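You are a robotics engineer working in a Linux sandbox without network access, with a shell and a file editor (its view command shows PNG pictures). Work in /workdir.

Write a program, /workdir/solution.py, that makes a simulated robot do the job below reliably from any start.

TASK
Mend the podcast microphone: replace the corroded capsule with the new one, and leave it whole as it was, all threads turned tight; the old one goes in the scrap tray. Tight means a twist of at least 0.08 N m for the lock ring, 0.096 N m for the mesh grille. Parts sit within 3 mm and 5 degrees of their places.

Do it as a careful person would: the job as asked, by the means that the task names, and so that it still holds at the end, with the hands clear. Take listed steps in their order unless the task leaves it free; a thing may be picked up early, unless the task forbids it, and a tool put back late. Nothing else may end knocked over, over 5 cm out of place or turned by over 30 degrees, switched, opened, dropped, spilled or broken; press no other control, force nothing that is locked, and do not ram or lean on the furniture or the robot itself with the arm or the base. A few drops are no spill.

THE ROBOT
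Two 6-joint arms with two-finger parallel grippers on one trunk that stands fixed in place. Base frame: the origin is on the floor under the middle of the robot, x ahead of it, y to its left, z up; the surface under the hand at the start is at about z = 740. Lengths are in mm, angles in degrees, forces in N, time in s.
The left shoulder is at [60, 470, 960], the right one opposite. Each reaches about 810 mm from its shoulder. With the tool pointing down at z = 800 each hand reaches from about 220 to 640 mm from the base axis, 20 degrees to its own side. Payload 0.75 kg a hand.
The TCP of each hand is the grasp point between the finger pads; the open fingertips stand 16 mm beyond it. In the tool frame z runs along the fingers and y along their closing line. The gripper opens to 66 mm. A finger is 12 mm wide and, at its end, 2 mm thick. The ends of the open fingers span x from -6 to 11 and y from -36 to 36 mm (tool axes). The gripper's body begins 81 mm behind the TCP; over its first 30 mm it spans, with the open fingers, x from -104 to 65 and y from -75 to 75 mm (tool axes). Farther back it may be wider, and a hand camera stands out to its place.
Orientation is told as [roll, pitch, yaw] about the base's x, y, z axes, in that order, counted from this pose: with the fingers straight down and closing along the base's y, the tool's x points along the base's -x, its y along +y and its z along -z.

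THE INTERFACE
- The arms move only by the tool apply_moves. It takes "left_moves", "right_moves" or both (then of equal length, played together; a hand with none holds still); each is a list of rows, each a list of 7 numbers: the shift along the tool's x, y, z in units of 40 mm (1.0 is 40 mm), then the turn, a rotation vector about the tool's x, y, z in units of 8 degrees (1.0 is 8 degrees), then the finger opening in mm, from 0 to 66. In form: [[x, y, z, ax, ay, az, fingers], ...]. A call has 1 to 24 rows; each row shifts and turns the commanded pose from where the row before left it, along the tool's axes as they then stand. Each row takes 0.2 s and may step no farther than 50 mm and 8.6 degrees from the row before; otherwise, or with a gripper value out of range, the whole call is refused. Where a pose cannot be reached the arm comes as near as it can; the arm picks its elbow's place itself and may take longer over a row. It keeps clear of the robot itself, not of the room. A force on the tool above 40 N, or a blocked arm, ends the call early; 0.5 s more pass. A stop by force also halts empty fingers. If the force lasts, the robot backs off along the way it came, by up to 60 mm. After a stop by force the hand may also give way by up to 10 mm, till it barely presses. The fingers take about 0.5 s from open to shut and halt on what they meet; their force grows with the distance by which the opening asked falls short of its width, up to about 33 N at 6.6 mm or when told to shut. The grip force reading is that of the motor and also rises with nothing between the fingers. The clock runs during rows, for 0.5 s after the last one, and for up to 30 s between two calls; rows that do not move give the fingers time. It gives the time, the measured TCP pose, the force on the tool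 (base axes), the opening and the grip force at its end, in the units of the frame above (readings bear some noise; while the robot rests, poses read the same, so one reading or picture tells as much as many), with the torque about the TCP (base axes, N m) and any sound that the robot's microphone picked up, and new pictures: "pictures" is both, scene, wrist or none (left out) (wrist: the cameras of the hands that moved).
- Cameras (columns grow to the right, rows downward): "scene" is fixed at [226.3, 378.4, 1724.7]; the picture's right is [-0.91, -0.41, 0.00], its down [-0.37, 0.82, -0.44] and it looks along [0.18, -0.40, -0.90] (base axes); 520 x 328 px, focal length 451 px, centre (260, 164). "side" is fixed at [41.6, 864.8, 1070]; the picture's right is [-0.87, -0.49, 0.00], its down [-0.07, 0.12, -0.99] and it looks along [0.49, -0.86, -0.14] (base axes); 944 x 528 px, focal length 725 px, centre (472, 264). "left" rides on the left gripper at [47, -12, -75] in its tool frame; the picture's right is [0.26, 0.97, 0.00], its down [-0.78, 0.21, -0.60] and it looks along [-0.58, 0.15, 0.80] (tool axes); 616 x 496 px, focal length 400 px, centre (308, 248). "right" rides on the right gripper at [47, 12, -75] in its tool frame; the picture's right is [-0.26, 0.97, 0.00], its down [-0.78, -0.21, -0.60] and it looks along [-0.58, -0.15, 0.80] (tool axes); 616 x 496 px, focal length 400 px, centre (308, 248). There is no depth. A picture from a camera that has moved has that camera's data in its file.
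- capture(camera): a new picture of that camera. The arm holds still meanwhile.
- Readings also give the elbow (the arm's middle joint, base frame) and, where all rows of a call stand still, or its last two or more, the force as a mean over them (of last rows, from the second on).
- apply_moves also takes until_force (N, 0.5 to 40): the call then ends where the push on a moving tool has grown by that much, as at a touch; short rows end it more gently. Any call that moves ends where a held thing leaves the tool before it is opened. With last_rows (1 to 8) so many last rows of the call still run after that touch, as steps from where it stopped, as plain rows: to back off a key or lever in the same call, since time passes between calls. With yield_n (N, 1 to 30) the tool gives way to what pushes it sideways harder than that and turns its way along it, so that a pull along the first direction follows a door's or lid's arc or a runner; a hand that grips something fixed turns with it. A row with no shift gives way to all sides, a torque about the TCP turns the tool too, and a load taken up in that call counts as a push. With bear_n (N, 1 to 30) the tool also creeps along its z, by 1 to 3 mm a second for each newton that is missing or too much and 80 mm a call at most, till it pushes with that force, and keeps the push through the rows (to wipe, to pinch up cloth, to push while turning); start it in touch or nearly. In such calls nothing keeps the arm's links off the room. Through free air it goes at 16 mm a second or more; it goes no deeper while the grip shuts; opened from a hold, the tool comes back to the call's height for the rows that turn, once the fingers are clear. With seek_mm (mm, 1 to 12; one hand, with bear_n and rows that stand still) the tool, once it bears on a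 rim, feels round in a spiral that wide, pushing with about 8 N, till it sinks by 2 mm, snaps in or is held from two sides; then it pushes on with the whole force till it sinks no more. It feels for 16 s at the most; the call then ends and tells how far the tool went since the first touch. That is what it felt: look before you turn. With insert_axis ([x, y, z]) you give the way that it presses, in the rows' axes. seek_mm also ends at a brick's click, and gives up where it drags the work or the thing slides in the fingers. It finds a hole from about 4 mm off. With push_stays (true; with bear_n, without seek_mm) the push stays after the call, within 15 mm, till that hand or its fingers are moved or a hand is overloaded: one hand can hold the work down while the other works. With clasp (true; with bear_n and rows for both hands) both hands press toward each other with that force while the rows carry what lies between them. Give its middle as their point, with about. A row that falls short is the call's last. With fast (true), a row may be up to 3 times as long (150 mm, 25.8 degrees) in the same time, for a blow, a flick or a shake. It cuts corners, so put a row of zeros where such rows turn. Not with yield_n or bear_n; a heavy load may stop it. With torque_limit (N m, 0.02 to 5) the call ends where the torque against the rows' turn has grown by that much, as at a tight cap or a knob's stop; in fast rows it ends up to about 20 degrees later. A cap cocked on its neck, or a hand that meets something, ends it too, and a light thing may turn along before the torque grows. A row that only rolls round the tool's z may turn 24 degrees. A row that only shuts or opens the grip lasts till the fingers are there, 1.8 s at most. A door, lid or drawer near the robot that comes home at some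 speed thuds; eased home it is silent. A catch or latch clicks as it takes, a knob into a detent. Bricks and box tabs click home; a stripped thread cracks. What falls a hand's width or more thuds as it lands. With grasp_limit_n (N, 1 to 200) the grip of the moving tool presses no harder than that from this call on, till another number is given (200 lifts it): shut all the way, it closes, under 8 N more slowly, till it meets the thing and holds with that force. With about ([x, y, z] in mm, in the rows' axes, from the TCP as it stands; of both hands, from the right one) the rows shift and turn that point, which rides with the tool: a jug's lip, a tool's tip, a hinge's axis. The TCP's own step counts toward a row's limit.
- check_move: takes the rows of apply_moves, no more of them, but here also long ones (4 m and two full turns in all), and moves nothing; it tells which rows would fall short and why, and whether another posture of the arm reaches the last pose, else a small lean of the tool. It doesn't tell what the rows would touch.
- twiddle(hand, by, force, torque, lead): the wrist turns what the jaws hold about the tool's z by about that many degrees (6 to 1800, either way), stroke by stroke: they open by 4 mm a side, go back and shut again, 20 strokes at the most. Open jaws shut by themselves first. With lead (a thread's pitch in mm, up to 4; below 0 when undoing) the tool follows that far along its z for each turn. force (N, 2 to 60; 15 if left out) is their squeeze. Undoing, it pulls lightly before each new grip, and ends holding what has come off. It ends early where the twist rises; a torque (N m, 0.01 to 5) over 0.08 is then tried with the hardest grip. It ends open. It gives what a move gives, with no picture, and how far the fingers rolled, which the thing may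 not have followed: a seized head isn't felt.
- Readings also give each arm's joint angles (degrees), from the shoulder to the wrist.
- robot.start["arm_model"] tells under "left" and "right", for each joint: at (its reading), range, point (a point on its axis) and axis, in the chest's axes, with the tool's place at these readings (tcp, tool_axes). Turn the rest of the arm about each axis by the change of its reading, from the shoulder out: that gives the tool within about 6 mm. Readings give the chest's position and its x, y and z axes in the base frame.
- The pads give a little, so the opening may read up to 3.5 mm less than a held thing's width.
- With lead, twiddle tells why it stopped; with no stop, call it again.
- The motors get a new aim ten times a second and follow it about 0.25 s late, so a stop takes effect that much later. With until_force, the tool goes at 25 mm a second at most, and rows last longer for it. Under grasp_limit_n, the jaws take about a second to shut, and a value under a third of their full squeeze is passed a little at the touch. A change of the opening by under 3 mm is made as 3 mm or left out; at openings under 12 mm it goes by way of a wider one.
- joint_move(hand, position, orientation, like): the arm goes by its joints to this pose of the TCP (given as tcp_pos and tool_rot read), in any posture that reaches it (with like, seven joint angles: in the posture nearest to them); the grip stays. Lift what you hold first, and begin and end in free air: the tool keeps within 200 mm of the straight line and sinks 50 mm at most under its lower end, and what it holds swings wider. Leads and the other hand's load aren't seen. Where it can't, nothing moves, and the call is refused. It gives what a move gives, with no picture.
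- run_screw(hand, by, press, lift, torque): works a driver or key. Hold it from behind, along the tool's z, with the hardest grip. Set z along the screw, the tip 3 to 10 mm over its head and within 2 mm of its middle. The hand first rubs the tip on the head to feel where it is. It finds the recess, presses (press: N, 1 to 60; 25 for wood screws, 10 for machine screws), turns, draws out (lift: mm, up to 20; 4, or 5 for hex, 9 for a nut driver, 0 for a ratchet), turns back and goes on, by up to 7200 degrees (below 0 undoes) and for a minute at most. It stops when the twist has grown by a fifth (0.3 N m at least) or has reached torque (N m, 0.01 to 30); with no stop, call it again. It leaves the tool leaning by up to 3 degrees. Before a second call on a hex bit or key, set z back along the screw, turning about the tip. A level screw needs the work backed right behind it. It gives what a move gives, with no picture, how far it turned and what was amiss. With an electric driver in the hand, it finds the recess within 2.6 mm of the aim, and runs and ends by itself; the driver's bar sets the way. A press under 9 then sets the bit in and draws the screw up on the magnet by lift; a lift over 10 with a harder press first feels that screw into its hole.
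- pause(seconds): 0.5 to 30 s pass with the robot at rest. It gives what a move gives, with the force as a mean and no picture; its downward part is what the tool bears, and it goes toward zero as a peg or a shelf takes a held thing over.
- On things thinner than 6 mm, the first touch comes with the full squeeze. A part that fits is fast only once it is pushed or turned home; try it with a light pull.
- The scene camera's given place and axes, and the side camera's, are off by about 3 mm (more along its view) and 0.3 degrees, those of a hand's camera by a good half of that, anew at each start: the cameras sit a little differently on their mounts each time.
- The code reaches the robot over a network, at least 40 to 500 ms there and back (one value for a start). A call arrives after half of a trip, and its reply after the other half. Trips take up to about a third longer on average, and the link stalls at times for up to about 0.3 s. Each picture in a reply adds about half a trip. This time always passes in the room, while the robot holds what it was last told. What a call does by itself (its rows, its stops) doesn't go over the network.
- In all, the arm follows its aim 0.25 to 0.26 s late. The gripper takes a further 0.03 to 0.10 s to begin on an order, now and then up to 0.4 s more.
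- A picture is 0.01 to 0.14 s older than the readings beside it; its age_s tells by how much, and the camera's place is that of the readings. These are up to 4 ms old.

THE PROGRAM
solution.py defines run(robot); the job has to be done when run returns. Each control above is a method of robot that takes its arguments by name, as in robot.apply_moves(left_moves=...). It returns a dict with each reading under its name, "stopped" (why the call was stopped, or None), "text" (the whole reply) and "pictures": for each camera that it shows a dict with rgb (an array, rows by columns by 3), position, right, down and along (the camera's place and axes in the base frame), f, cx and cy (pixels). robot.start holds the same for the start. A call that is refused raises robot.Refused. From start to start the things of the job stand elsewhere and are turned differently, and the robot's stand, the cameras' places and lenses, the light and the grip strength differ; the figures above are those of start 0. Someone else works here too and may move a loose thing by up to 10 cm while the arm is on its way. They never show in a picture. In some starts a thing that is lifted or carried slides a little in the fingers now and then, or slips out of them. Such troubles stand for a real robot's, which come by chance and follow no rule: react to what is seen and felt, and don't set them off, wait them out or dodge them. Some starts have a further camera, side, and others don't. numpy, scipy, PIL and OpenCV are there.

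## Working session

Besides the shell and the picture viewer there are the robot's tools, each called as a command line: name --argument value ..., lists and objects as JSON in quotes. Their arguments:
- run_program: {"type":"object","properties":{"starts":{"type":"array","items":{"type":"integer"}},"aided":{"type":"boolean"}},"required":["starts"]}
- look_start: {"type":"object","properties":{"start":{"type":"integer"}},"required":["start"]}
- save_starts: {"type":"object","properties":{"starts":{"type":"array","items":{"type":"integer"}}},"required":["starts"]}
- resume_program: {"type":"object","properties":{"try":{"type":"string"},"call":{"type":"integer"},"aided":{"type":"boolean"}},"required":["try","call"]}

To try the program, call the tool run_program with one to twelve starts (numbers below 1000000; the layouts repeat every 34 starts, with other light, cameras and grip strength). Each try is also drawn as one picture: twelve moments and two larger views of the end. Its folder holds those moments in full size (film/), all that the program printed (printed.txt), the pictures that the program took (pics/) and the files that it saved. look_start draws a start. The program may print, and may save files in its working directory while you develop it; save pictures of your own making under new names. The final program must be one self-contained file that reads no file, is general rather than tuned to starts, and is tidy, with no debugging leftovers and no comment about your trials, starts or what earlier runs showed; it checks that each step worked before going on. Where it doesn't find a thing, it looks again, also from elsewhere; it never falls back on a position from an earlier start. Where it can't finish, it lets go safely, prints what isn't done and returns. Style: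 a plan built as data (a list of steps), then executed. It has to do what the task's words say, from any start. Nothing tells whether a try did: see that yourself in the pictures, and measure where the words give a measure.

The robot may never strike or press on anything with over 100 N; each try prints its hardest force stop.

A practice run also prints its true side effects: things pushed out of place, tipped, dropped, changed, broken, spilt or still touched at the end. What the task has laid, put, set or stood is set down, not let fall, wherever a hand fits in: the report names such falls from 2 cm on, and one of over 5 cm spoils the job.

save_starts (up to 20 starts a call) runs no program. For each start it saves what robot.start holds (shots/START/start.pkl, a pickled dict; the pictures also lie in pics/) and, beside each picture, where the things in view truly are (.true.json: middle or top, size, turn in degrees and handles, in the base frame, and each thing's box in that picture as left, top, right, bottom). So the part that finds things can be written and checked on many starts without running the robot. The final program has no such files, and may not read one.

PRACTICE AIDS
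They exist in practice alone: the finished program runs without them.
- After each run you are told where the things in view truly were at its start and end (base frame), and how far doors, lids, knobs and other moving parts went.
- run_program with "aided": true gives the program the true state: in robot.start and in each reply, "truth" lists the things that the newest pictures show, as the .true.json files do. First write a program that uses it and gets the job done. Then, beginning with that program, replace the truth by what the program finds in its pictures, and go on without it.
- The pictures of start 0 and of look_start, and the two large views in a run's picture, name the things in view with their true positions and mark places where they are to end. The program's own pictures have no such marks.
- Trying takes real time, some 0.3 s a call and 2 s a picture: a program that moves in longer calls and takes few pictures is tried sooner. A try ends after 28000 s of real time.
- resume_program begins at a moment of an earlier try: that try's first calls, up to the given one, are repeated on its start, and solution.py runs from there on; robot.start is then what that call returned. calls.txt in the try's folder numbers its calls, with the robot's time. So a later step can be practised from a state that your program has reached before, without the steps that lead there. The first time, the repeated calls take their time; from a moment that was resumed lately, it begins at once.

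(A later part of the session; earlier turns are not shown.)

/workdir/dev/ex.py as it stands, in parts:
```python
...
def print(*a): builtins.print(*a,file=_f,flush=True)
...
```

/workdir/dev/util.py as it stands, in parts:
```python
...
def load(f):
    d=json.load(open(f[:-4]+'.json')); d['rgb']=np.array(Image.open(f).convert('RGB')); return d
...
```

View /workdir/t.png

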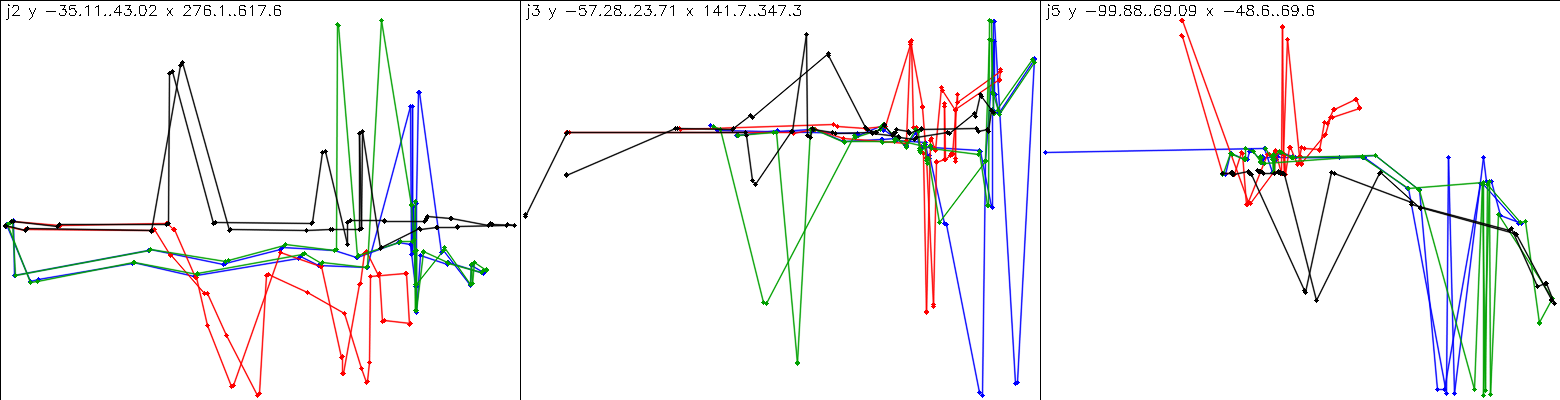

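```bash
cd /workdir && ls -la . dev runs && cat dev/lib0.py dev/vis0.py dev/ex.py
```

```text
.:
total 10056
drwxr-xr-x  7 agent agent    4096 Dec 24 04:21 .
drwxr-xr-x 22 root  root     4096 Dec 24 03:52 ..
-rw-r--r--  1 agent agent    1854 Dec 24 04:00 camerr.py
drwxr-xr-x  2 agent agent    4096 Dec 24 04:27 dev
-rw-r--r--  1 agent agent    1108 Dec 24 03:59 dump.py
drwxr-xr-x  2 agent agent    4096 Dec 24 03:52 pics
drwxr-xr-x 14 agent agent    4096 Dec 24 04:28 runs
-rw-r--r--  1 agent agent 2985021 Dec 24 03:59 sheet0.png
-rw-r--r--  1 agent agent 3119349 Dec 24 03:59 sheet1.png
-rw-r--r--  1 agent agent 2744839 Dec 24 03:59 sheet2.png
drwxr-xr-x 36 agent agent    4096 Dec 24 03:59 shots
-rw-r--r--  1 agent agent    5258 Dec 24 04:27 solution.py
drwxr-xr-x  3 agent agent    4096 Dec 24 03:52 start0
-rw-r--r--  1 agent agent  187544 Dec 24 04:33 t.png
-rw-r--r--  1 agent agent 1203331 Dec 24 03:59 t2.png

dev:
total 88
drwxr-xr-x 2 agent agent 4096 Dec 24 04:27 .
drwxr-xr-x 7 agent agent 4096 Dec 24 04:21 ..
-rw-r--r-- 1 agent agent  625 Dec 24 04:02 a1.py
-rw-r--r-- 1 agent agent  382 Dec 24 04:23 a2.py
-rw-r--r-- 1 agent agent 1025 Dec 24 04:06 a3.py
-rw-r--r-- 1 agent agent  677 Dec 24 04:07 a4.py
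-rw-r--r-- 1 agent agent  986 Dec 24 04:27 a5.py
-rw-r--r-- 1 agent agent  989 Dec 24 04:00 e1.py
-rw-r--r-- 1 agent agent  942 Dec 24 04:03 e2.py
-rw-r--r-- 1 agent agent 1146 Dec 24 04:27 e3.py
-rw-r--r-- 1 agent agent  506 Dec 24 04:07 e4.py
-rw-r--r-- 1 agent agent  787 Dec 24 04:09 e5.py
-rw-r--r-- 1 agent agent  491 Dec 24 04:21 e6.py
-rw-r--r-- 1 agent agent 2031 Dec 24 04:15 ex.py
-rw-r--r-- 1 agent agent  148 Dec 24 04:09 last.sh
-rw-r--r-- 1 agent agent 4112 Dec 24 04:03 lib0.py
-rw-r--r-- 1 agent agent  958 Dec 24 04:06 plot.py
-rw-r--r-- 1 agent agent  635 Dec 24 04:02 sheet.py
-rw-r--r-- 1 agent agent  180 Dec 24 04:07 util.py
-rw-r--r-- 1 agent agent 6488 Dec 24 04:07 vis0.py

runs:
total 56
drwxr-xr-x 14 agent agent 4096 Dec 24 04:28 .
drwxr-xr-x  7 agent agent 4096 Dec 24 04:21 ..
drwxr-xr-x  4 agent agent 4096 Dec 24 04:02 003_start0
drwxr-xr-x  4 agent agent 4096 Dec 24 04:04 004_start0
drwxr-xr-x  4 agent agent 4096 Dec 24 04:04 004_start6
drwxr-xr-x  4 agent agent 4096 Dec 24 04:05 005_start0
drwxr-xr-x  4 agent agent 4096 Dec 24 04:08 006_start0
drwxr-xr-x  4 agent agent 4096 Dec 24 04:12 007_start0
drwxr-xr-x  4 agent agent 4096 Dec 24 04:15 008_start0
drwxr-xr-x  4 agent agent 4096 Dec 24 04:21 009_start0
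drwxr-xr-x  4 agent agent 4096 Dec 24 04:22 010_start0
drwxr-xr-x  4 agent agent 4096 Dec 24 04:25 011_start0
drwxr-xr-x  4 agent agent 4096 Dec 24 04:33 012_start0
drwxr-xr-x  4 agent agent 4096 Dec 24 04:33 012_start29
import numpy as np, pickle, time
from scipy.spatial.transform import Rotation as Ro
DOWN=np.diag([-1.,1.,-1.])
def rot(rpy): return Ro.from_euler('xyz',rpy,degrees=True).as_matrix()@DOWN
def rpy(R): return Ro.from_matrix(R@DOWN).as_euler('xyz',degrees=True)
def rv(v): return Ro.from_rotvec(np.radians(v)).as_matrix()
def vr(R): return np.degrees(Ro.from_matrix(R).as_rotvec())
np.set_printoptions(precision=2,suppress=True,linewidth=200)
class Arm:
    def __init__(s,robot,name):
        s.r=robot;s.n=name;s.last=robot.start
        s.p,s.R=s.pose(); s.g=s.last[name+'_gripper_width']
    def pose(s): return np.array(s.last[s.n+'_tcp_pos']),rot(s.last[s.n+'_tool_rot'])
    def show(s,tag):
        d=s.last;n=s.n;p,R=s.pose()
        print(tag,'t',d['time'],'p',p,'rot',d[n+'_tool_rot'],'err',p-s.p,vr(R@s.R.T),'F',d[n+'_contact_force'],'T',d[n+'_wrist_torque'],'w',d[n+'_gripper_width'],d[n+'_grip_force'],d['stopped'] or '')
    def rows(s,p,R,step=30,turn=7,n=None):
        n=n or int(max(1,np.ceil(np.linalg.norm(p-s.p)/step),np.ceil(np.linalg.norm(vr(s.R.T@R))/turn)))
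        w=vr(s.R.T@R)/n; d=(p-s.p)/n; out=[]; Rk=s.R
        for k in range(n):
            out.append([*map(float,Rk.T@d/40),*map(float,w/8),float(s.g)]); Rk=Rk@rv(w)
        return out
    def go(s,p=None,R=None,g=None,step=30,turn=7,tag='go',still=0,**kw):
        p=s.p if p is None else np.array(p,float); R=s.R if R is None else R
        if g is not None: s.g=g
        rows=s.rows(p,R,step,turn)+[[0,0,0,0,0,0,float(s.g)]]*still
        for i in range(0,len(rows),24):
            s.last=s.r.apply_moves(**{s.n+'_moves':rows[i:i+24]},**kw)
            if s.last['stopped']: break
        s.p,s.R=p,R
        if tag: s.show(tag)
        return s.last
    def settle(s,p,R,n=3,tag='settle'):
        for i in range(n):
            q,Q=s.pose()
            s.go(s.p+(p-q),R@Q.T@s.R,tag=tag)
def truth(d,name):
    for x in d['truth'] if isinstance(d['truth'],list) else d['truth']['things']:
        if x['name']==name and 'centre' in x: return x
class Chain:
    def __init__(s,start,name):
        m=start['arm_model'][name]; k=[i for i,r in enumerate(m['range']) if r[1]>r[0]]
        s.k=k; o=np.array(start['chest position'])
        s.q0=np.array(m['at'])[k]; s.pt=np.array(m['point'])[k]+o; s.ax=np.array(m['axis'])[k]; s.ax/=np.linalg.norm(s.ax,axis=1)[:,None]
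        s.lo,s.hi=np.array(m['range'])[k].T
        s.p=np.array(m['tcp'])+o; s.R=Ro.from_matrix(np.array(m['tool_axes']).T).as_matrix()
    def fk(s,q):
        R=np.eye(3);t=np.zeros(3);A=[];P=[]
        for a,p,d in zip(s.ax,s.pt,q-s.q0):
            A.append(R@a);P.append(R@p+t); E=rv(a*d); t=t+R@(p-E@p); R=R@E
        p=R@s.p+t; A=np.array(A)
        J=np.r_[np.radians(np.cross(A,p-np.array(P))).T,A.T]
        return p,R@s.R,J
    def ik(s,p,R,q):
        q=np.array(q,float)
        for i in range(40):
            a,B,J=s.fk(q); e=np.r_[p-a,vr(R@B.T)]
            if abs(e).max()<1e-3: break
            d=np.linalg.solve(J.T@J+1e-4*np.eye(6),J.T@e); q+=d*min(1,20/abs(d).max())
        return q
W=np.array([.35,.82,-.6,.3,.2,.35])
class Arm2(Arm):
    def __init__(s,robot,name):
        super().__init__(robot,name); s.C=Chain(robot.start,name)
    def q(s): return s.C.ik(*s.pose(),np.array(s.last[s.n+'_joint angles'])[s.C.k])
    def path(s,poses,step=30,turn=7,tag='',**kw):
        rows=[]
        for p,R in poses:
            rows+=s.rows(p,R,step,turn); s.p,s.R=np.array(p,float),R
        for i in range(0,len(rows),24):
            s.last=s.r.apply_moves(**{s.n+'_moves':rows[i:i+24]},**kw)
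            if s.last['stopped']: break
        if tag: s.show(tag)
    def dith(s,p,R,amps=(1.3,-1.2,1.1,-1,.9,-.8,.7,-.6,0),hold=2,tag=''):
        J=s.C.fk(s.C.ik(p,R,s.q()))[2]; d=J@W; out=[(p,R)]
        for a in amps: out+=[(p+a*d[:3],rv(a*d[3:])@R)]*hold
        s.path(out,tag=tag)
    def fine(s,p,R,n=2,tag='fine',**kw):
        for i in range(n):
            q,Q=s.pose(); s.dith(s.p+p-q,R@Q.T@s.R,**kw); q,Q=s.pose()
            if tag: print(tag,i,'miss',q-p,vr(Q@R.T),'F',s.last[s.n+'_contact_force'],s.last[s.n+'_wrist_torque'])
import cv2
UP=np.array([0.,0.,1.])
def unit(v): return v/np.linalg.norm(v,axis=-1,keepdims=True)
def swing(a,b):
    k=np.cross(a,b); s=np.linalg.norm(k)
    return np.eye(3) if s<1e-9 else Ro.from_rotvec(k/s*np.arctan2(s,a@b)).as_matrix()
class View:
    def __init__(s,pic):
        s.c=np.array(pic['position'],float); s.A=np.array([pic['right'],pic['down'],pic['along']],float)
        s.f=pic['f']; s.o=np.array([pic['cx'],pic['cy']])-.5; s.rgb=pic['rgb']
        s.img=cv2.GaussianBlur(np.sqrt(s.rgb.astype(np.float32)+8)*16,(0,0),.7)
        s.free=np.zeros(s.rgb.shape[:2],np.uint8); s.free[2:-2,2:-2]=1
    def project(s,P):
        X=(P-s.c)@s.A.T; return X[...,:2]/np.maximum(X[...,2:],5)*s.f+s.o
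    def ray(s,u): return np.r_[(np.array(u)-s.o)/s.f,1]@s.A
    def at(s,u,z): d=s.ray(u); return s.c+d*(z-s.c[2])/d[2]
    def hide(s,P,m=3):
        h=cv2.convexHull(s.project(P).round().astype(np.int32)); cv2.fillConvexPoly(s.free,h,0); cv2.polylines(s.free,[h],True,0,2*m)
    def sees(s,U):
        H,W=s.free.shape; I=U.round().astype(int); return s.free[I[...,1].clip(0,H-1),I[...,0].clip(0,W-1)]>0
    def fingers(s,p,R,w):
        for sg in(-1,1):
            F=np.array([[8,0,17.5],[-2.5,0,17.5],[8,2,17.5],[-2.5,2,17.5],[23,0,-46],[-18,0,-46],[23,16,-46],[-18,16,-46.]]); F[:,1]=sg*(F[:,1]+w/2)
            s.hide(p+F@R.T,7)
ANG=np.linspace(0,2*np.pi,120,endpoint=False); CIRC=np.c_[np.cos(ANG),np.sin(ANG),0*ANG]
def outline(v,model,o,a,gap=3.):
    """model: pieces from the bottom up: (profile, creases); crease (r,z,whole)"""
    B=swing(UP,a); Ps=[];Ns=[];Ks=[];hulls=[]
    cam=B.T@(v.c-o)
    def resample(X,U,ok=None):
        d=np.roll(U,-1,0)-U; L=np.linalg.norm(d,axis=1)+1e-9; S=np.r_[0,np.cumsum(L)]
        t=np.arange(0,S[-1],max(gap,S[-1]/400)); i=np.searchsorted(S,t,'right')-1; w=((t-S[i])/L[i])[:,None]
        P=X[i]*(1-w)+np.roll(X,-1,0)[i]*w; N=d[i][:,::-1]*[1,-1]/L[i,None]
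        if (N*(U[i]-U.mean(0))).sum()<0: N=-N
        return (P,N) if ok is None else (P[ok[i]],N[ok[i]])
    for k in range(len(model)-1,-1,-1):
        prof,creases=model[k][:2]
        X=np.concatenate([CIRC*r+UP*z for r,z in prof]); U=v.project(o+X@B.T)
        h=cv2.convexHull(U.astype(np.float32),returnPoints=False)[:,0]
        parts=[resample(X[h],U[h])]
        for r,z,side in creases:
            Y=CIRC*r+UP*z; front=CIRC@cam-r
            parts.append(resample(Y,v.project(o+Y@B.T),side*front>=0))
        H=U[h]; n=unit((np.roll(H,-1,0)-H)[:,::-1]*[1,-1]+1e-9); n*=np.sign((n*(H-H.mean(0))).sum()); own=(n,(n*H).sum(1))
        for j,(P,N) in enumerate(parts):
            if not len(P): continue
            u=v.project(o+P@B.T); ok=np.ones(len(P),bool)
            for n_,d_ in hulls: ok&=(u@n_.T-d_).max(1)>1.5
            if j: ok&=(u@own[0].T-own[1]).max(1)<-2
            Ps.append(P[ok]);Ns.append(N[ok]);Ks.append(np.full(ok.sum(),k*10+j))
        hulls.append(own)
    return np.concatenate(Ps),np.concatenate(Ns),np.concatenate(Ks)
def edge_profiles(v,U,N,reach,step):
    t=np.arange(-reach-step,reach+1.5*step,step); T=N[:,::-1]*[1,-1]
    G=(U[:,None]+t[None,:,None]*N[:,None]); S=0
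    for k in(-1.2,0,1.2): S=S+cv2.remap(v.img,(G+k*T[:,None]).astype(np.float32),None,cv2.INTER_LINEAR,borderMode=cv2.BORDER_REPLICATE)/3
    g=np.linalg.norm(S[:,2:]-S[:,:-2],axis=2)/(2*step)
    return t[1:-1],g*v.sees(G[:,1:-1])
def jac(v,P,N,o,a,piv):
    W=o+P@swing(UP,a).T; U=v.project(W); D=[np.eye(3)[i] for i in range(3)]+[np.radians(np.cross(np.eye(3)[i],W-piv)) for i in range(2)]
    dU=np.stack([(v.project(W+.01*d)-U)*100 for d in D],-1)
    return U,dU,(dU*N[:,:,None]).sum(1)
def moved(o,a,piv,x):
    E=rv([x[3],x[4],0]); return piv+E@(o-piv)+x[:3],E@a
def refine(v,model,o0,a0,piv,sig,x,reaches=(8,5,3,2,2)):
    x=np.array(x,float)
    for reach in reaches:
        o,a=moved(o0,a0,piv,x); P,N,K=outline(v,model,o,a); U,_,J=jac(v,P,N,o,a,piv+x[:3]); ok=v.sees(U)
        if ok.sum()<12: return None
        U,N,J,K,P=U[ok],N[ok],J[ok],K[ok],P[ok]
        t,g=edge_profiles(v,U,N,reach+.5,.5)
        peak=(g[:,1:-1]>=g[:,:-2])&(g[:,1:-1]>g[:,2:]); sc=g[:,1:-1]*peak*np.exp(-.5*(t[1:-1]/reach)**2)
        i=sc.argmax(1)+1; r=np.arange(len(g)); l,c,h=g[r,i-1],g[r,i],g[r,i+1]; c=c*(sc.max(1)>0)
        d=t[i]+.25*((h-l)/np.maximum(2*c-l-h,1e-3)).clip(-1,1); w0=(c/10).clip(0,1)**2; dx=np.zeros(5)
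        for it in range(6):
            w=w0/(1+((d-J@dx)/(reach*max(.25,1-.2*it)))**2)**2/4
            H=J.T@(J*w[:,None])+np.diag(1/sig**2); dx=np.linalg.solve(H,J.T@(w*d)-x/sig**2)
        x+=dx
    e=d-J@dx; good=w0*(abs(e)<1)
    o,a=moved(o0,a0,piv,x)
    return dict(o=o,a=a,x=x,score=good.mean(),n=len(e),K=K,e=e,good=good,w=w,U=U,N=N,P=P,d=d,J=J,sd=np.sqrt(np.diag(np.linalg.inv(H))))
def fit(v,model,o,a,piv,sig,tries=4):
    sig=np.array(sig,float); P,N,K=outline(v,model,o,a,5.); U,dU,J=jac(v,P,N,o,a,piv)
    gx,gy=cv2.Sobel(v.img,-1,1,0)/8,cv2.Sobel(v.img,-1,0,1)/8; maps=[]
    for k in range(8):
        c,s=np.cos(k*np.pi/8),np.sin(k*np.pi/8)
        m=((np.linalg.norm(gx*c+gy*s,axis=2)-1.5*np.linalg.norm(gy*c-gx*s,axis=2)-2)/10).clip(0,1)*v.free
        m=cv2.GaussianBlur(cv2.dilate(m.astype(np.float32),np.ones((3,3))),(0,0),2); maps.append(np.where(v.free,m,.2))
    maps=np.array(maps); b=np.round(np.arctan2(N[:,1],N[:,0])/np.pi*8).astype(int)%8; H,W=v.free.shape
    def score(X):
        I=(U+np.einsum('nij,mj->mni',dU,X)).round().astype(int)
        return maps[b,I[...,1].clip(0,H-1),I[...,0].clip(0,W-1)].mean(1)-.003*((X/sig)**2).sum(1)
    rng=np.random.default_rng(0); X=rng.normal(size=(4000,5))*sig*1.2; X[0]=0
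    for k in(.3,.12):
        X=X[np.argsort(-score(X))[:40]]; X=np.r_[X,np.repeat(X,30,0)+rng.normal(size=(1200,5))*sig*k]
    X=X[np.argsort(-score(X))]; out=[]
    for k in range(tries):
        if not len(X): break
        r=refine(v,model,o,a,piv,sig,X[0]); X=X[abs((X-X[0])@J.T).mean(1)>4]
        if r: out.append(r)
    return max(out,key=lambda r:r['score']) if out else None
def draw(v,r,k=2):
    im=cv2.resize(v.rgb,None,fx=k,fy=k,interpolation=cv2.INTER_CUBIC)
    for r in (r if isinstance(r,list) else [r]):
      if r:
        for u,g in zip(r['U'],r['good']): cv2.circle(im,tuple(((u+.5)*k-.5).round().astype(int).tolist()),1,(0,255,0) if g>.4 else (255,0,0),-1)
    return im
BASE=([(54,1),(54,8),(52,10)],[])
BODY=([(20.5,12),(20.5,95)],[])
GRILLE=([(20.5,95),(20.5,147),(15,153)],[])
FOAM=([(26,107),(27.5,109),(27.5,153),(26.6,157.6),(24,161.5),(20.1,164.1),(15.5,165)],[])
import builtins
_f=open('log.txt','w')
def print(*a): builtins.print(*a,file=_f,flush=True)
CT=np.array([47.2,-12.6,-75.2]);CA=np.array([[.256,.9667,0],[-.7759,.2054,-.5965],[-.5766,.1528,.8026]])
SKIP=()
NAMES=('microphone','capsule','foam','grille','ring')
def tr(d):
    for x in d.get('truth',[]):
        if any(n in x['name'] for n in NAMES) and 'holder' not in x['name'] and x['name'] not in SKIP: print('     T',*[v for k,v in x.items() if k!='box'])
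class Arm3(Arm2):
    def aim(s,p,R,tol=.8,n=6,ztol=2.5):
        p=np.array(p,float)
        for i in range(n):
            q,Q=s.pose(); e=p-q; w=vr(R@Q.T)
            if np.hypot(*e[:2])<tol and abs(e[2])<ztol and np.linalg.norm(w)<.5: break
            s.go(s.p+e,rv(w)@s.R,tag='',step=20)
        q,Q=s.pose(); print('aim',i,'at',q,'miss',q-p,vr(Q@R.T),s.last['stopped'] or '')
    def view(s):
        d=s.r.capture(camera=s.n); s.truth=d; v=View(d['pictures'][s.n]); R=v.A.T@CA; p=s.pose()[0]; v.c=p+R@CT
        v.p,v.R=p,R; v.fingers(p,R,s.last[s.n+'_gripper_width']); return v
    def look(s,model,o,E,sig=(5,5,5,2.5,2.5)):
        v=s.view(); p=v.p; r=fit(v,model,p+E.T@(o-p),E.T@UP,p,sig); E=swing(r['a'],UP); o=p+E@(r['o']-p)
        print('look',o,vr(E),'%.2f'%r['score'],r['sd']); return o,E
    def call(s,name,**kw):
        s.last=getattr(s.r,name)(**kw); s.show(name); print('   ',{k:v for k,v in s.last.items() if k not in s.r.start and k!='truth'})
    def side(s): tr(s.r.capture(camera='side'))
    def roll(s,a,dz=0,tag='roll',rate=12):
        n=int(np.ceil(abs(a)/rate)); s.last=s.r.apply_moves(left_moves=[[0,0,dz/40/n,0,0,a/n/8,s.g]]*n); s.R=s.R@rv([0,0,a]); s.p=s.p+s.R[:,2]*dz
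        if tag: s.show(tag)
    def show(s,tag):
        d=s.last;n=s.n;p,R=s.pose()
        print(tag,d['time'],p,d[n+'_tool_rot'],'dz %.1f lag %.1f'%((p-s.p)[2],vr(R@s.R.T)[2]),'F',d[n+'_contact_force'],'T',d[n+'_wrist_torque'][2],'w',d[n+'_gripper_width'],d[n+'_grip_force'],d['stopped'] or '',*[l for l in d['text'].split('\n') if 'sound' in l or 'hear' in l])
```

```bash
cd /workdir && cat dev/e5.py dev/e6.py dev/e4.py dev/last.sh dev/sheet.py dev/util.py; python3 dump.py | head -50; python3 -c "
import pickle
d=pickle.load(open('shots/0/start.pkl','rb'))
import json
print(json.dumps(d['arm_model']))
print(d.keys())
"; ls runs/010_start0 runs/010_start0/pics | head -60
```

```text
SKIP=('new capsule','foam windscreen')
def run(robot):
    print(list(robot.start))
    L=Arm3(robot,'left');L.g=0
    o=np.array([479.6,160.5,738.]);E=rv([.5,-1.8,0]);M=[BASE,BODY,GRILLE]
    L.go([330,280,965]);L.go([330,280,810]);L.view()
    L.go([330,280,770],until_force=4,step=3);L.p,L.R=L.pose()
    L.go(g=66);L.view();L.go(L.p+UP*60);L.view();L.go(L.p+UP*100)
    L.aim(o+UP*185,E.T@DOWN,3,ztol=6); o,E=L.look(M,o,E)
    L.aim(o+UP*136,E.T@DOWN); o,E=L.look(M,o,E); L.aim(o+UP*136,E.T@DOWN); L.side()
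    L.go(g=0,grasp_limit_n=20,still=2); L.view()
    for i in range(8):
        L.go(R=L.R@rv([0,0,-5]))
    L.side()
    for i in range(3):
        L.call('twiddle',hand='left',by=-360,force=15,lead=-1.5); L.side(); L.view()
        if L.last['left_gripper_width']<42: break
SKIP=('new capsule','foam windscreen')
def run(robot):
    L=Arm3(robot,'left');L.g=0
    L.view()
    for i in range(4): L.go(L.p+UP*13,step=3); L.view()
    L.side()
    L.go([340,130,950]);L.go([340,130,810]);L.view()
    L.go(L.p+UP*(779-L.pose()[0][2]),step=3)
    L.go(g=66);L.view();L.go(L.p+UP*60);L.view();L.go(L.p+UP*100)
    o=np.array([484.6,158.5,738.]);E=rv([.5,-1.8,0])
    L.aim(o+UP*175,E.T@DOWN,3,ztol=6); L.view(); L.side()
    L.aim(o+UP*140,E.T@DOWN,3,ztol=6); L.view()
def run(robot):
    L=Arm3(robot,'left');Rr=Arm3(robot,'right')
    Rr.go([300,-300,1000])
    o=np.array([479,156,740.]);E=np.eye(3);M=[BASE,BODY,GRILLE,FOAM]
    L.aim(o+UP*210,DOWN,3,ztol=6); o,E=L.look(M,o,E)
    L.aim(o+UP*190,E.T@DOWN); o,E=L.look(M,o,E)
    L.aim(o+UP*148,E.T@DOWN); o,E=L.look(M,o,E); L.aim(o+UP*148,E.T@DOWN); L.side()
    L.go(g=0,grasp_limit_n=10,still=2); L.view(); L.side()
    for i in range(7):
        L.go(L.p+UP*10,step=3); 
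        if i in(1,3,6): L.side()
    L.view()
cd /workdir; d=$(ls -d runs/* | tail -1); cat $d/log.txt; tail -3 $d/calls.txt; python3 dev/sheet.py 4 462 372 $(ls $d/pics/*$1.png | grep -v /000)
import sys
from PIL import Image, ImageDraw
def sheet(files,out,cols=3,w=616,h=496):
    rows=(len(files)+cols-1)//cols
    W=Image.new('RGB',(cols*w,rows*h))
    for i,f in enumerate(files):
        im=Image.open(f).convert('RGB') if isinstance(f,str) else Image.fromarray(f)
        k=min(w/im.width,h/im.height); im=im.resize((int(im.width*k),int(im.height*k)),Image.LANCZOS)
        if isinstance(f,str): ImageDraw.Draw(im).text((3,im.height-12),f[-32:],fill=(255,255,0))
        W.paste(im,(i%cols*w,i//cols*h))
    W.save(out)
if __name__=='__main__':
    c,w,h=map(int,sys.argv[1:4]); sheet(sys.argv[4:],'/workdir/t.png',c,w,h)
import json,glob,os,sys
from PIL import Image
def load(f):
    d=json.load(open(f[:-4]+'.json')); d['rgb']=np.array(Image.open(f).convert('RGB')); return d
from sheet import sheet
 0 mic ( 479, 156, -60) cap ( 294, -88,-145) tray ( 502, -70, -90) hold ( 362, -40,  90) leaf None [740.0, 853.0] [ 226.3  378.4 1724.7] 450.6 (328, 520) 399.9 (496, 616) True [0.0, -0.1, 959.9]
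 1 mic ( 441, 151, -79) cap ( 579, 116,  99) tray ( 523, -47,-142) hold ( 412, -40,  90) leaf None [740.0, 853.0] [ 261.6  251.3 1686.2] 400.9 (328, 520) 399.9 (496, 616) True [0.1, 0.0, 959.9]
 2 mic ( 495, 108, -62) cap ( 313,  88,  75) tray ( 502, -70, -90) hold ( 362, -40,  90) leaf ( 730, 148, -99) [740.0, 853.0] [ 416.2   57.7 1784.1] 363.1 (328, 520) 399.9 (496, 616) True [0.1, -0.1, 960.1]
 3 mic ( 528, 119,-100) cap ( 292,-166,-122) tray ( 343,   6, 100) hold ( 362, -90,  90) leaf None [740.0, 853.0] [ -83.3  188.4 2037.7] 450.6 (328, 520) 399.9 (496, 616) True [-0.0, 0.1, 960.0]
 4 mic ( 436,  84, -51) cap ( 292,-167, 125) tray ( 446, -71,  79) hold ( 362, -90,  90) leaf None [740.0, 853.0] [ 150.9   75.9 1769. ] 394.9 (328, 520) 399.9 (496, 616) True [0.0, 0.2, 960.1]
 5 mic ( 524, 120,-134) cap ( 299,  -7, 160) tray ( 491, -82,-126) hold ( 362, -90,  90) leaf None [740.0, 853.0] [ 167.9 -161.3 1719.2] 370.8 (328, 520) 399.9 (496, 616) True [-0.2, 0.1, 960.0]
 6 mic ( 322,  33,-113) cap ( 450, -19, 128) tray ( 462,-134, 121) hold ( 362,-140,  90) leaf ( 651,  43, -87) [740.0, 853.0] [ 126.8  169.  1687. ] 447.6 (328, 520) 399.9 (496, 616) True [0.1, 0.2, 960.0]
 7 mic ( 369,  96,-101) cap ( 387, -48, -75) tray ( 402,-170, -90) hold ( 262,-140,  90) leaf ( 606, 105, -93) [740.0, 853.0] [  56.1  130.5 1685.2] 450.6 (328, 520) 399.9 (496, 616) True [-0.0, 0.1, 959.9]
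 8 mic ( 316,  -9, -71) cap ( 492,  29, -50) tray ( 481, -72,  72) hold ( 362,-140,  90) leaf ( 706,  88, -84) [740.0, 853.0] [ 240.8  -89.2 1724.9] 342.4 (328, 520) 399.9 (496, 616) True [0.1, 0.0, 960.0]
 9 mic ( 435, 195, -53) cap ( 453,  57,  41) tray ( 552, -20, -90) hold ( 412,  10,  90) leaf None [740.0, 853.0] [ 112.1  268.1 1679.1] 450.6 (328, 520) 399.9 (496, 616) True [-0.1, -0.0, 960.0]
10 mic ( 458,  79, -16) cap ( 295,-168,  24) tray ( 478,-144,  71) hold ( 362,-140,  90) leaf None [740.0, 853.0] [ 155.6   -4.8 1743.8] 399.7 (328, 520) 399.9 (496, 616) True [-0.1, -0.0, 960.0]
11 mic ( 414,  79,-106) cap ( 618,  89,-174) tray ( 552, -70, -90) hold ( 412, -40,  90) leaf None [740.0, 853.0] [ 270.7  101.  1758.7] 329.2 (328, 520) 399.9 (496, 616) True [0.1, -0.2, 960.1]
12 mic ( 401,  90,-122) cap ( 361,-161,  68) tray ( 457,-106, 177) hold ( 362, -90,  90) leaf ( 713, 111, -81) [740.0, 853.0] [ 160.5   33.2 1706.5] 429.7 (328, 520) 399.9 (496, 616) True [-0.1, 0.1, 960.2]
13 mic ( 432,  87,-143) cap ( 420, -92, -38) tray ( 502, -70, -90) hold ( 362, -40,  90) leaf None [740.0, 853.0] [  34.9  105.2 1986.6] 450.6 (328, 520) 399.9 (496, 616) True [0.0, 0.1, 959.9]
14 mic ( 453, 207, -91) cap ( 343, 126,   4) tray ( 552,  30, -90) hold ( 412,  60,  90) leaf None [740.0, 853.0] [ 209.8  237.  1738.5] 347.4 (328, 520) 399.9 (496, 616) True [0.1, -0.0, 960.0]
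15 mic ( 352,  32,-142) cap ( 394, -81,  22) tray ( 529, -51,  46) hold ( 362,-140,  90) leaf None [740.0, 853.0] [ 197.9  -28.7 1738.3] 351.1 (328, 520) 399.9 (496, 616) True [-0.0, -0.1, 959.9]
16 mic ( 477,  94,-130) cap ( 362,  72,  24) tray ( 502, -70, -90) hold ( 362, -40,  90) leaf None [740.0, 853.0] [  87.5 -157.4 2024.5] 450.6 (328, 520) 399.9 (496, 616) True [0.1, -0.0, 960.1]
17 mic ( 504,  89,-107) cap ( 346,  68,  27) tray ( 486, -65,   0) hold ( 362, -90,  90) leaf None [740.0, 853.0] [ 163.5   43.7 1707.9] 359.9 (328, 520) 399.9 (496, 616) True [-0.1, 0.1, 960.1]
18 mic ( 394,  92,-121) cap ( 280,-195,  55) tray ( 514, -85, -48) hold ( 362,-140,  90) leaf None [740.0, 853.0] [  -6.1 -228.7 2057.4] 450.6 (328, 520) 399.9 (496, 616) True [0.0, 0.0, 959.9]
19 mic ( 519, 141,-140) cap ( 397,  31,-179) tray ( 497, -62, -91) hold ( 412, -90,  90) leaf None [740.0, 853.0] [ 298.   109.4 1758.9] 332.2 (328, 520) 399.9 (496, 616) True [0.1, 0.0, 959.8]
20 mic ( 353,  63,-104) cap ( 321, -61, -46) tray ( 542,  43, -32) hold ( 412, -90,  90) leaf None [740.0, 853.0] [ 215.   253.  1721.3] 450.6 (328, 520) 399.9 (496, 616) True [-0.0, 0.1, 959.8]
21 mic ( 483, 104, -33) cap ( 382,-184, -69) tray ( 556, -63, 146) hold ( 412, -90,  90) leaf None [740.0, 853.0] [ 245.8  176.9 1746.9] 450.6 (328, 520) 399.9 (496, 616) True [0.1, -0.1, 960.0]
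22 mic ( 375,  72, -56) cap ( 497,  65, 149) tray ( 502,-120, -90) hold ( 362, -90,  90) leaf None [740.0, 853.0] [ 211.3  119.  1727.6] 362.2 (328, 520) 399.9 (496, 616) True [0.2, 0.1, 960.0]
23 mic ( 389,  91,-124) cap ( 405,-126, -72) tray ( 502, -70, -90) hold ( 362, -40,  90) leaf ( 731,  78, -90) [740.0, 853.0] [ 200.3  100.1 1710.9] 394.4 (328, 520) 399.9 (496, 616) True [0.1, 0.1, 960.0]
24 mic ( 287,  60, -63) cap ( 357,-155, 151) tray ( 441,  12, -83) hold ( 262, -90,  90) leaf ( 609,  95, -93) [740.0, 853.0] [-134.3  264.9 1994.6] 450.6 (328, 520) 399.9 (496, 616) True [0.0, 0.0, 960.0]
25 mic ( 381,  76, -66) cap ( 505, 109, -30) tray ( 552, -70, -90) hold ( 412, -40,  90) leaf None [740.0, 853.0] [ 203.6  -41.7 1729.8] 390.6 (328, 520) 399.9 (496, 616) True [0.0, 0.1, 960.0]
26 mic ( 487, 195,-113) cap ( 330,  45, -31) tray ( 507,  48,  10) hold ( 412,  60,  90) leaf None [740.0, 853.0] [ 218.1  194.  1723.6] 404.9 (328, 520) 399.9 (496, 616) True [0.1, 0.1, 960.2]
27 mic ( 424, 225, -50) cap ( 529, 178,  85) tray ( 551,  44,-131) hold ( 412,  10,  90) leaf None [740.0, 853.0] [ 174.5  246.8 1690.3] 400.3 (328, 520) 399.9 (496, 616) True [-0.1, -0.1, 960.0]
28 mic ( 401, 138, -97) cap ( 281,-146,-102) tray ( 406, -82, 103) hold ( 312, -90,  90) leaf ( 661, 123,-103) [740.0, 853.0] [ 300.8 -154.8 1752.6] 450.6 (328, 520) 399.9 (496, 616) True [-0.1, -0.0, 960.0]
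29 mic ( 562, 211, -92) cap ( 403, -47, 121) tray ( 525,  21, 167) hold ( 412,  10,  90) leaf None [740.0, 853.0] [ 260.1  256.3 1698.2] 450.6 (328, 520) 399.9 (496, 616) True [-0.0, 0.1, 960.1]
30 mic ( 481,  92, -62) cap ( 327, -14, -88) tray ( 430,-188,  24) hold ( 412, -90,  90) leaf None [740.0, 853.0] [  98.3   71.4 1764.6] 391.4 (328, 520) 399.9 (496, 616) True [-0.1, -0.2, 960.1]
31 mic ( 491, 137, -97) cap ( 348, -54,  65) tray ( 552,-120, -90) hold ( 412, -90,  90) leaf None [740.0, 853.0] [ 200.7  192.5 1773.5] 405.0 (328, 520) 399.9 (496, 616) True [-0.1, -0.1, 960.1]
32 mic ( 394, -17, -89) cap ( 265, -56,-136) tray ( 452,-170, -90) hold ( 312,-140,  90) leaf ( 658,  83, -79) [740.0, 853.0] [  -9.3  164.2 2032.7] 450.6 (328, 520) 399.9 (496, 616) True [0.0, 0.0, 960.1]
33 mic ( 475, 145, -73) cap ( 606, 139,  74) tray ( 552, -20, -90) hold ( 412,  10,  90) leaf None [740.0, 853.0] [ 255.2  165.6 1732.4] 412.5 (328, 520) 399.9 (496, 616) True [-0.1, 0.1, 959.9]
{"left": {"at": [49.48, 2.79, 0.0, 80.32, -0.04, 98.12, 49.34], "range": [[-175.0, 175.0], [-104.0, 70.0], [0.0, 0.0], [2.0, 178.0], [-175.0, 175.0], [-105.0, 126.0], [-175.0, 175.0]], "point": [[60.0, 470.0, -48.0], [60.0, 470.0, 0.0], [60.0, 470.0, 0.0], [108.1, 413.7, 296.8], [237.1, 262.8, 320.8], [301.6, 187.3, 332.8], [300.2, 189.0, 228.0]], "axis": [[0.0, 0.0, -1.0], [0.7602, 0.6497, 0.0], [0.0, 0.0, 0.0], [0.7602, 0.6497, 0.0], [-0.645, 0.7547, -0.1201], [0.7601, 0.6498, 0.0007], [0.0133, -0.0167, 0.9998]], "slides": [false, false, false, false, false, false, false], "tcp": [299.0, 190.6, 133.1], "tool_axes": [[-0.9999, 0.0015, 0.0126], [0.0017, 0.9999, 0.0167], [-0.0125, 0.0167, -0.9998]]}, "right": {"at": [53.54, 23.86, 0.0, 65.96, 0.02, 91.41, 53.18], "range": [[-175.0, 175.0], [-104.0, 70.0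], [0.0, 0.0], [2.0, 178.0], [-175.0, 175.0], [-105.0, 126.0], [-175.0, 175.0]], "point": [[60.0, -470.0, -48.1], [60.0, -470.0, 0.0], [60.0, -470.0, 0.0], [164.5, -328.6, 250.3], [283.3, -167.8, 250.9], [342.8, -87.3, 251.2], [341.4, -89.1, 146.5]], "axis": [[0.0, 0.0, 1.0], [-0.8043, 0.5943, 0.0], [0.0, 0.0, 0.0], [-0.8043, 0.5943, 0.0], [0.5943, 0.8043, 0.0031], [-0.8043, 0.5943, 0.0003], [-0.013, -0.0171, -0.9998]], "slides": [false, false, false, false, false, false, false], "tcp": [340.2, -90.7, 51.5], "tool_axes": [[-0.9999, -0.0054, 0.0123], [-0.0057, 0.9998, -0.0171], [-0.0122, -0.0171, -0.9998]]}}
dict_keys(['stopped', 'text', 'time', 'left_tcp_pos', 'left_tool_rot', 'left_contact_force', 'left_wrist_torque', 'left_gripper_width', 'left_grip_force', 'left_joint angles', 'left_elbow', 'right_tcp_pos', 'right_tool_rot', 'right_contact_force', 'right_wrist_torque', 'right_gripper_width', 'right_grip_force', 'right_joint angles', 'right_elbow', 'chest position', 'chest axes', 'pictures', 'arm_model'])
runs/010_start0:
calls.txt
film
film.png
log.txt
pics
printed.txt
solution.py

runs/010_start0/pics:
147_left.json
147_left.png
150_left.json
150_left.png
152_left.json
152_left.png
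154_left.json
154_left.png
156_left.json
156_left.png
157_side.json
157_side.png
161_left.json
161_left.png
164_left.json
164_left.png
166_left.json
166_left.png
172_left.json
172_left.png
173_side.json
173_side.png
175_left.json
175_left.png
```

View /workdir/start0/pics/000_side.png

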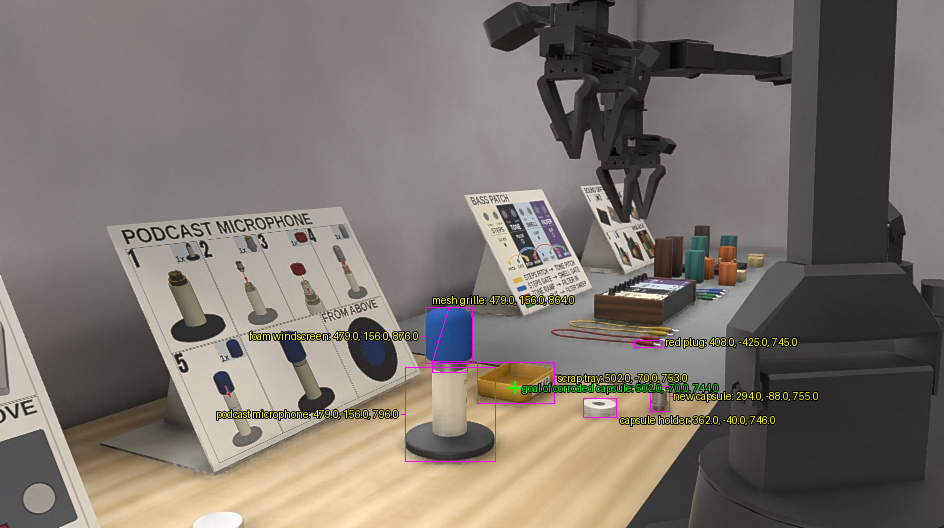

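View /workdir/runs/010_start0/pics/175_left.png

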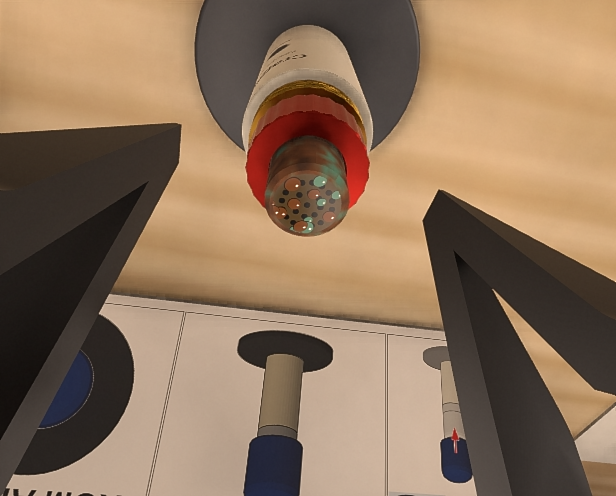

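save_starts --starts '[34,35,70,105,140,175,210,245,280,315,350,385,420,455,490,525,560,595,630,665]'

```text
shots/34: start.pkl, pics/000_scene.true.json, pics/000_right.true.json, pics/000_left.true.json, pics/000_side.true.json
shots/35: start.pkl, pics/000_scene.true.json, pics/000_right.true.json, pics/000_left.true.json, pics/000_side.true.json
shots/70: start.pkl, pics/000_scene.true.json, pics/000_right.true.json, pics/000_left.true.json, pics/000_side.true.json
shots/105: start.pkl, pics/000_scene.true.json, pics/000_right.true.json, pics/000_left.true.json, pics/000_side.true.json
shots/140: start.pkl, pics/000_scene.true.json, pics/000_right.true.json, pics/000_left.true.json, pics/000_side.true.json
shots/175: start.pkl, pics/000_scene.true.json, pics/000_right.true.json, pics/000_left.true.json, pics/000_side.true.json
shots/210: start.pkl, pics/000_scene.true.json, pics/000_right.true.json, pics/000_left.true.json, pics/000_side.true.json
shots/245: start.pkl, pics/000_scene.true.json, pics/000_right.true.json, pics/000_left.true.json, pics/000_side.true.json
shots/280: start.pkl, pics/000_scene.true.json, pics/000_right.true.json, pics/000_left.true.json, pics/000_side.true.json
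shots/315: start.pkl, pics/000_scene.true.json, pics/000_right.true.json, pics/000_left.true.json, pics/000_side.true.json
shots/350: start.pkl, pics/000_scene.true.json, pics/000_right.true.json, pics/000_left.true.json, pics/000_side.true.json
shots/385: start.pkl, pics/000_scene.true.json, pics/000_right.true.json, pics/000_left.true.json, pics/000_side.true.json
shots/420: start.pkl, pics/000_scene.true.json, pics/000_right.true.json, pics/000_left.true.json, pics/000_side.true.json
shots/455: start.pkl, pics/000_scene.true.json, pics/000_right.true.json, pics/000_left.true.json, pics/000_side.true.json
shots/490: start.pkl, pics/000_scene.true.json, pics/000_right.true.json, pics/000_left.true.json, pics/000_side.true.json
shots/525: start.pkl, pics/000_scene.true.json, pics/000_right.true.json, pics/000_left.true.json, pics/000_side.true.json
shots/560: start.pkl, pics/000_scene.true.json, pics/000_right.true.json, pics/000_left.true.json, pics/000_side.true.json
shots/595: start.pkl, pics/000_scene.true.json, pics/000_right.true.json, pics/000_left.true.json, pics/000_side.true.json
shots/630: start.pkl, pics/000_scene.true.json, pics/000_right.true.json, pics/000_left.true.json, pics/000_side.true.json
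shots/665: start.pkl, pics/000_scene.true.json, pics/000_right.true.json, pics/000_left.true.json, pics/000_side.true.json
```

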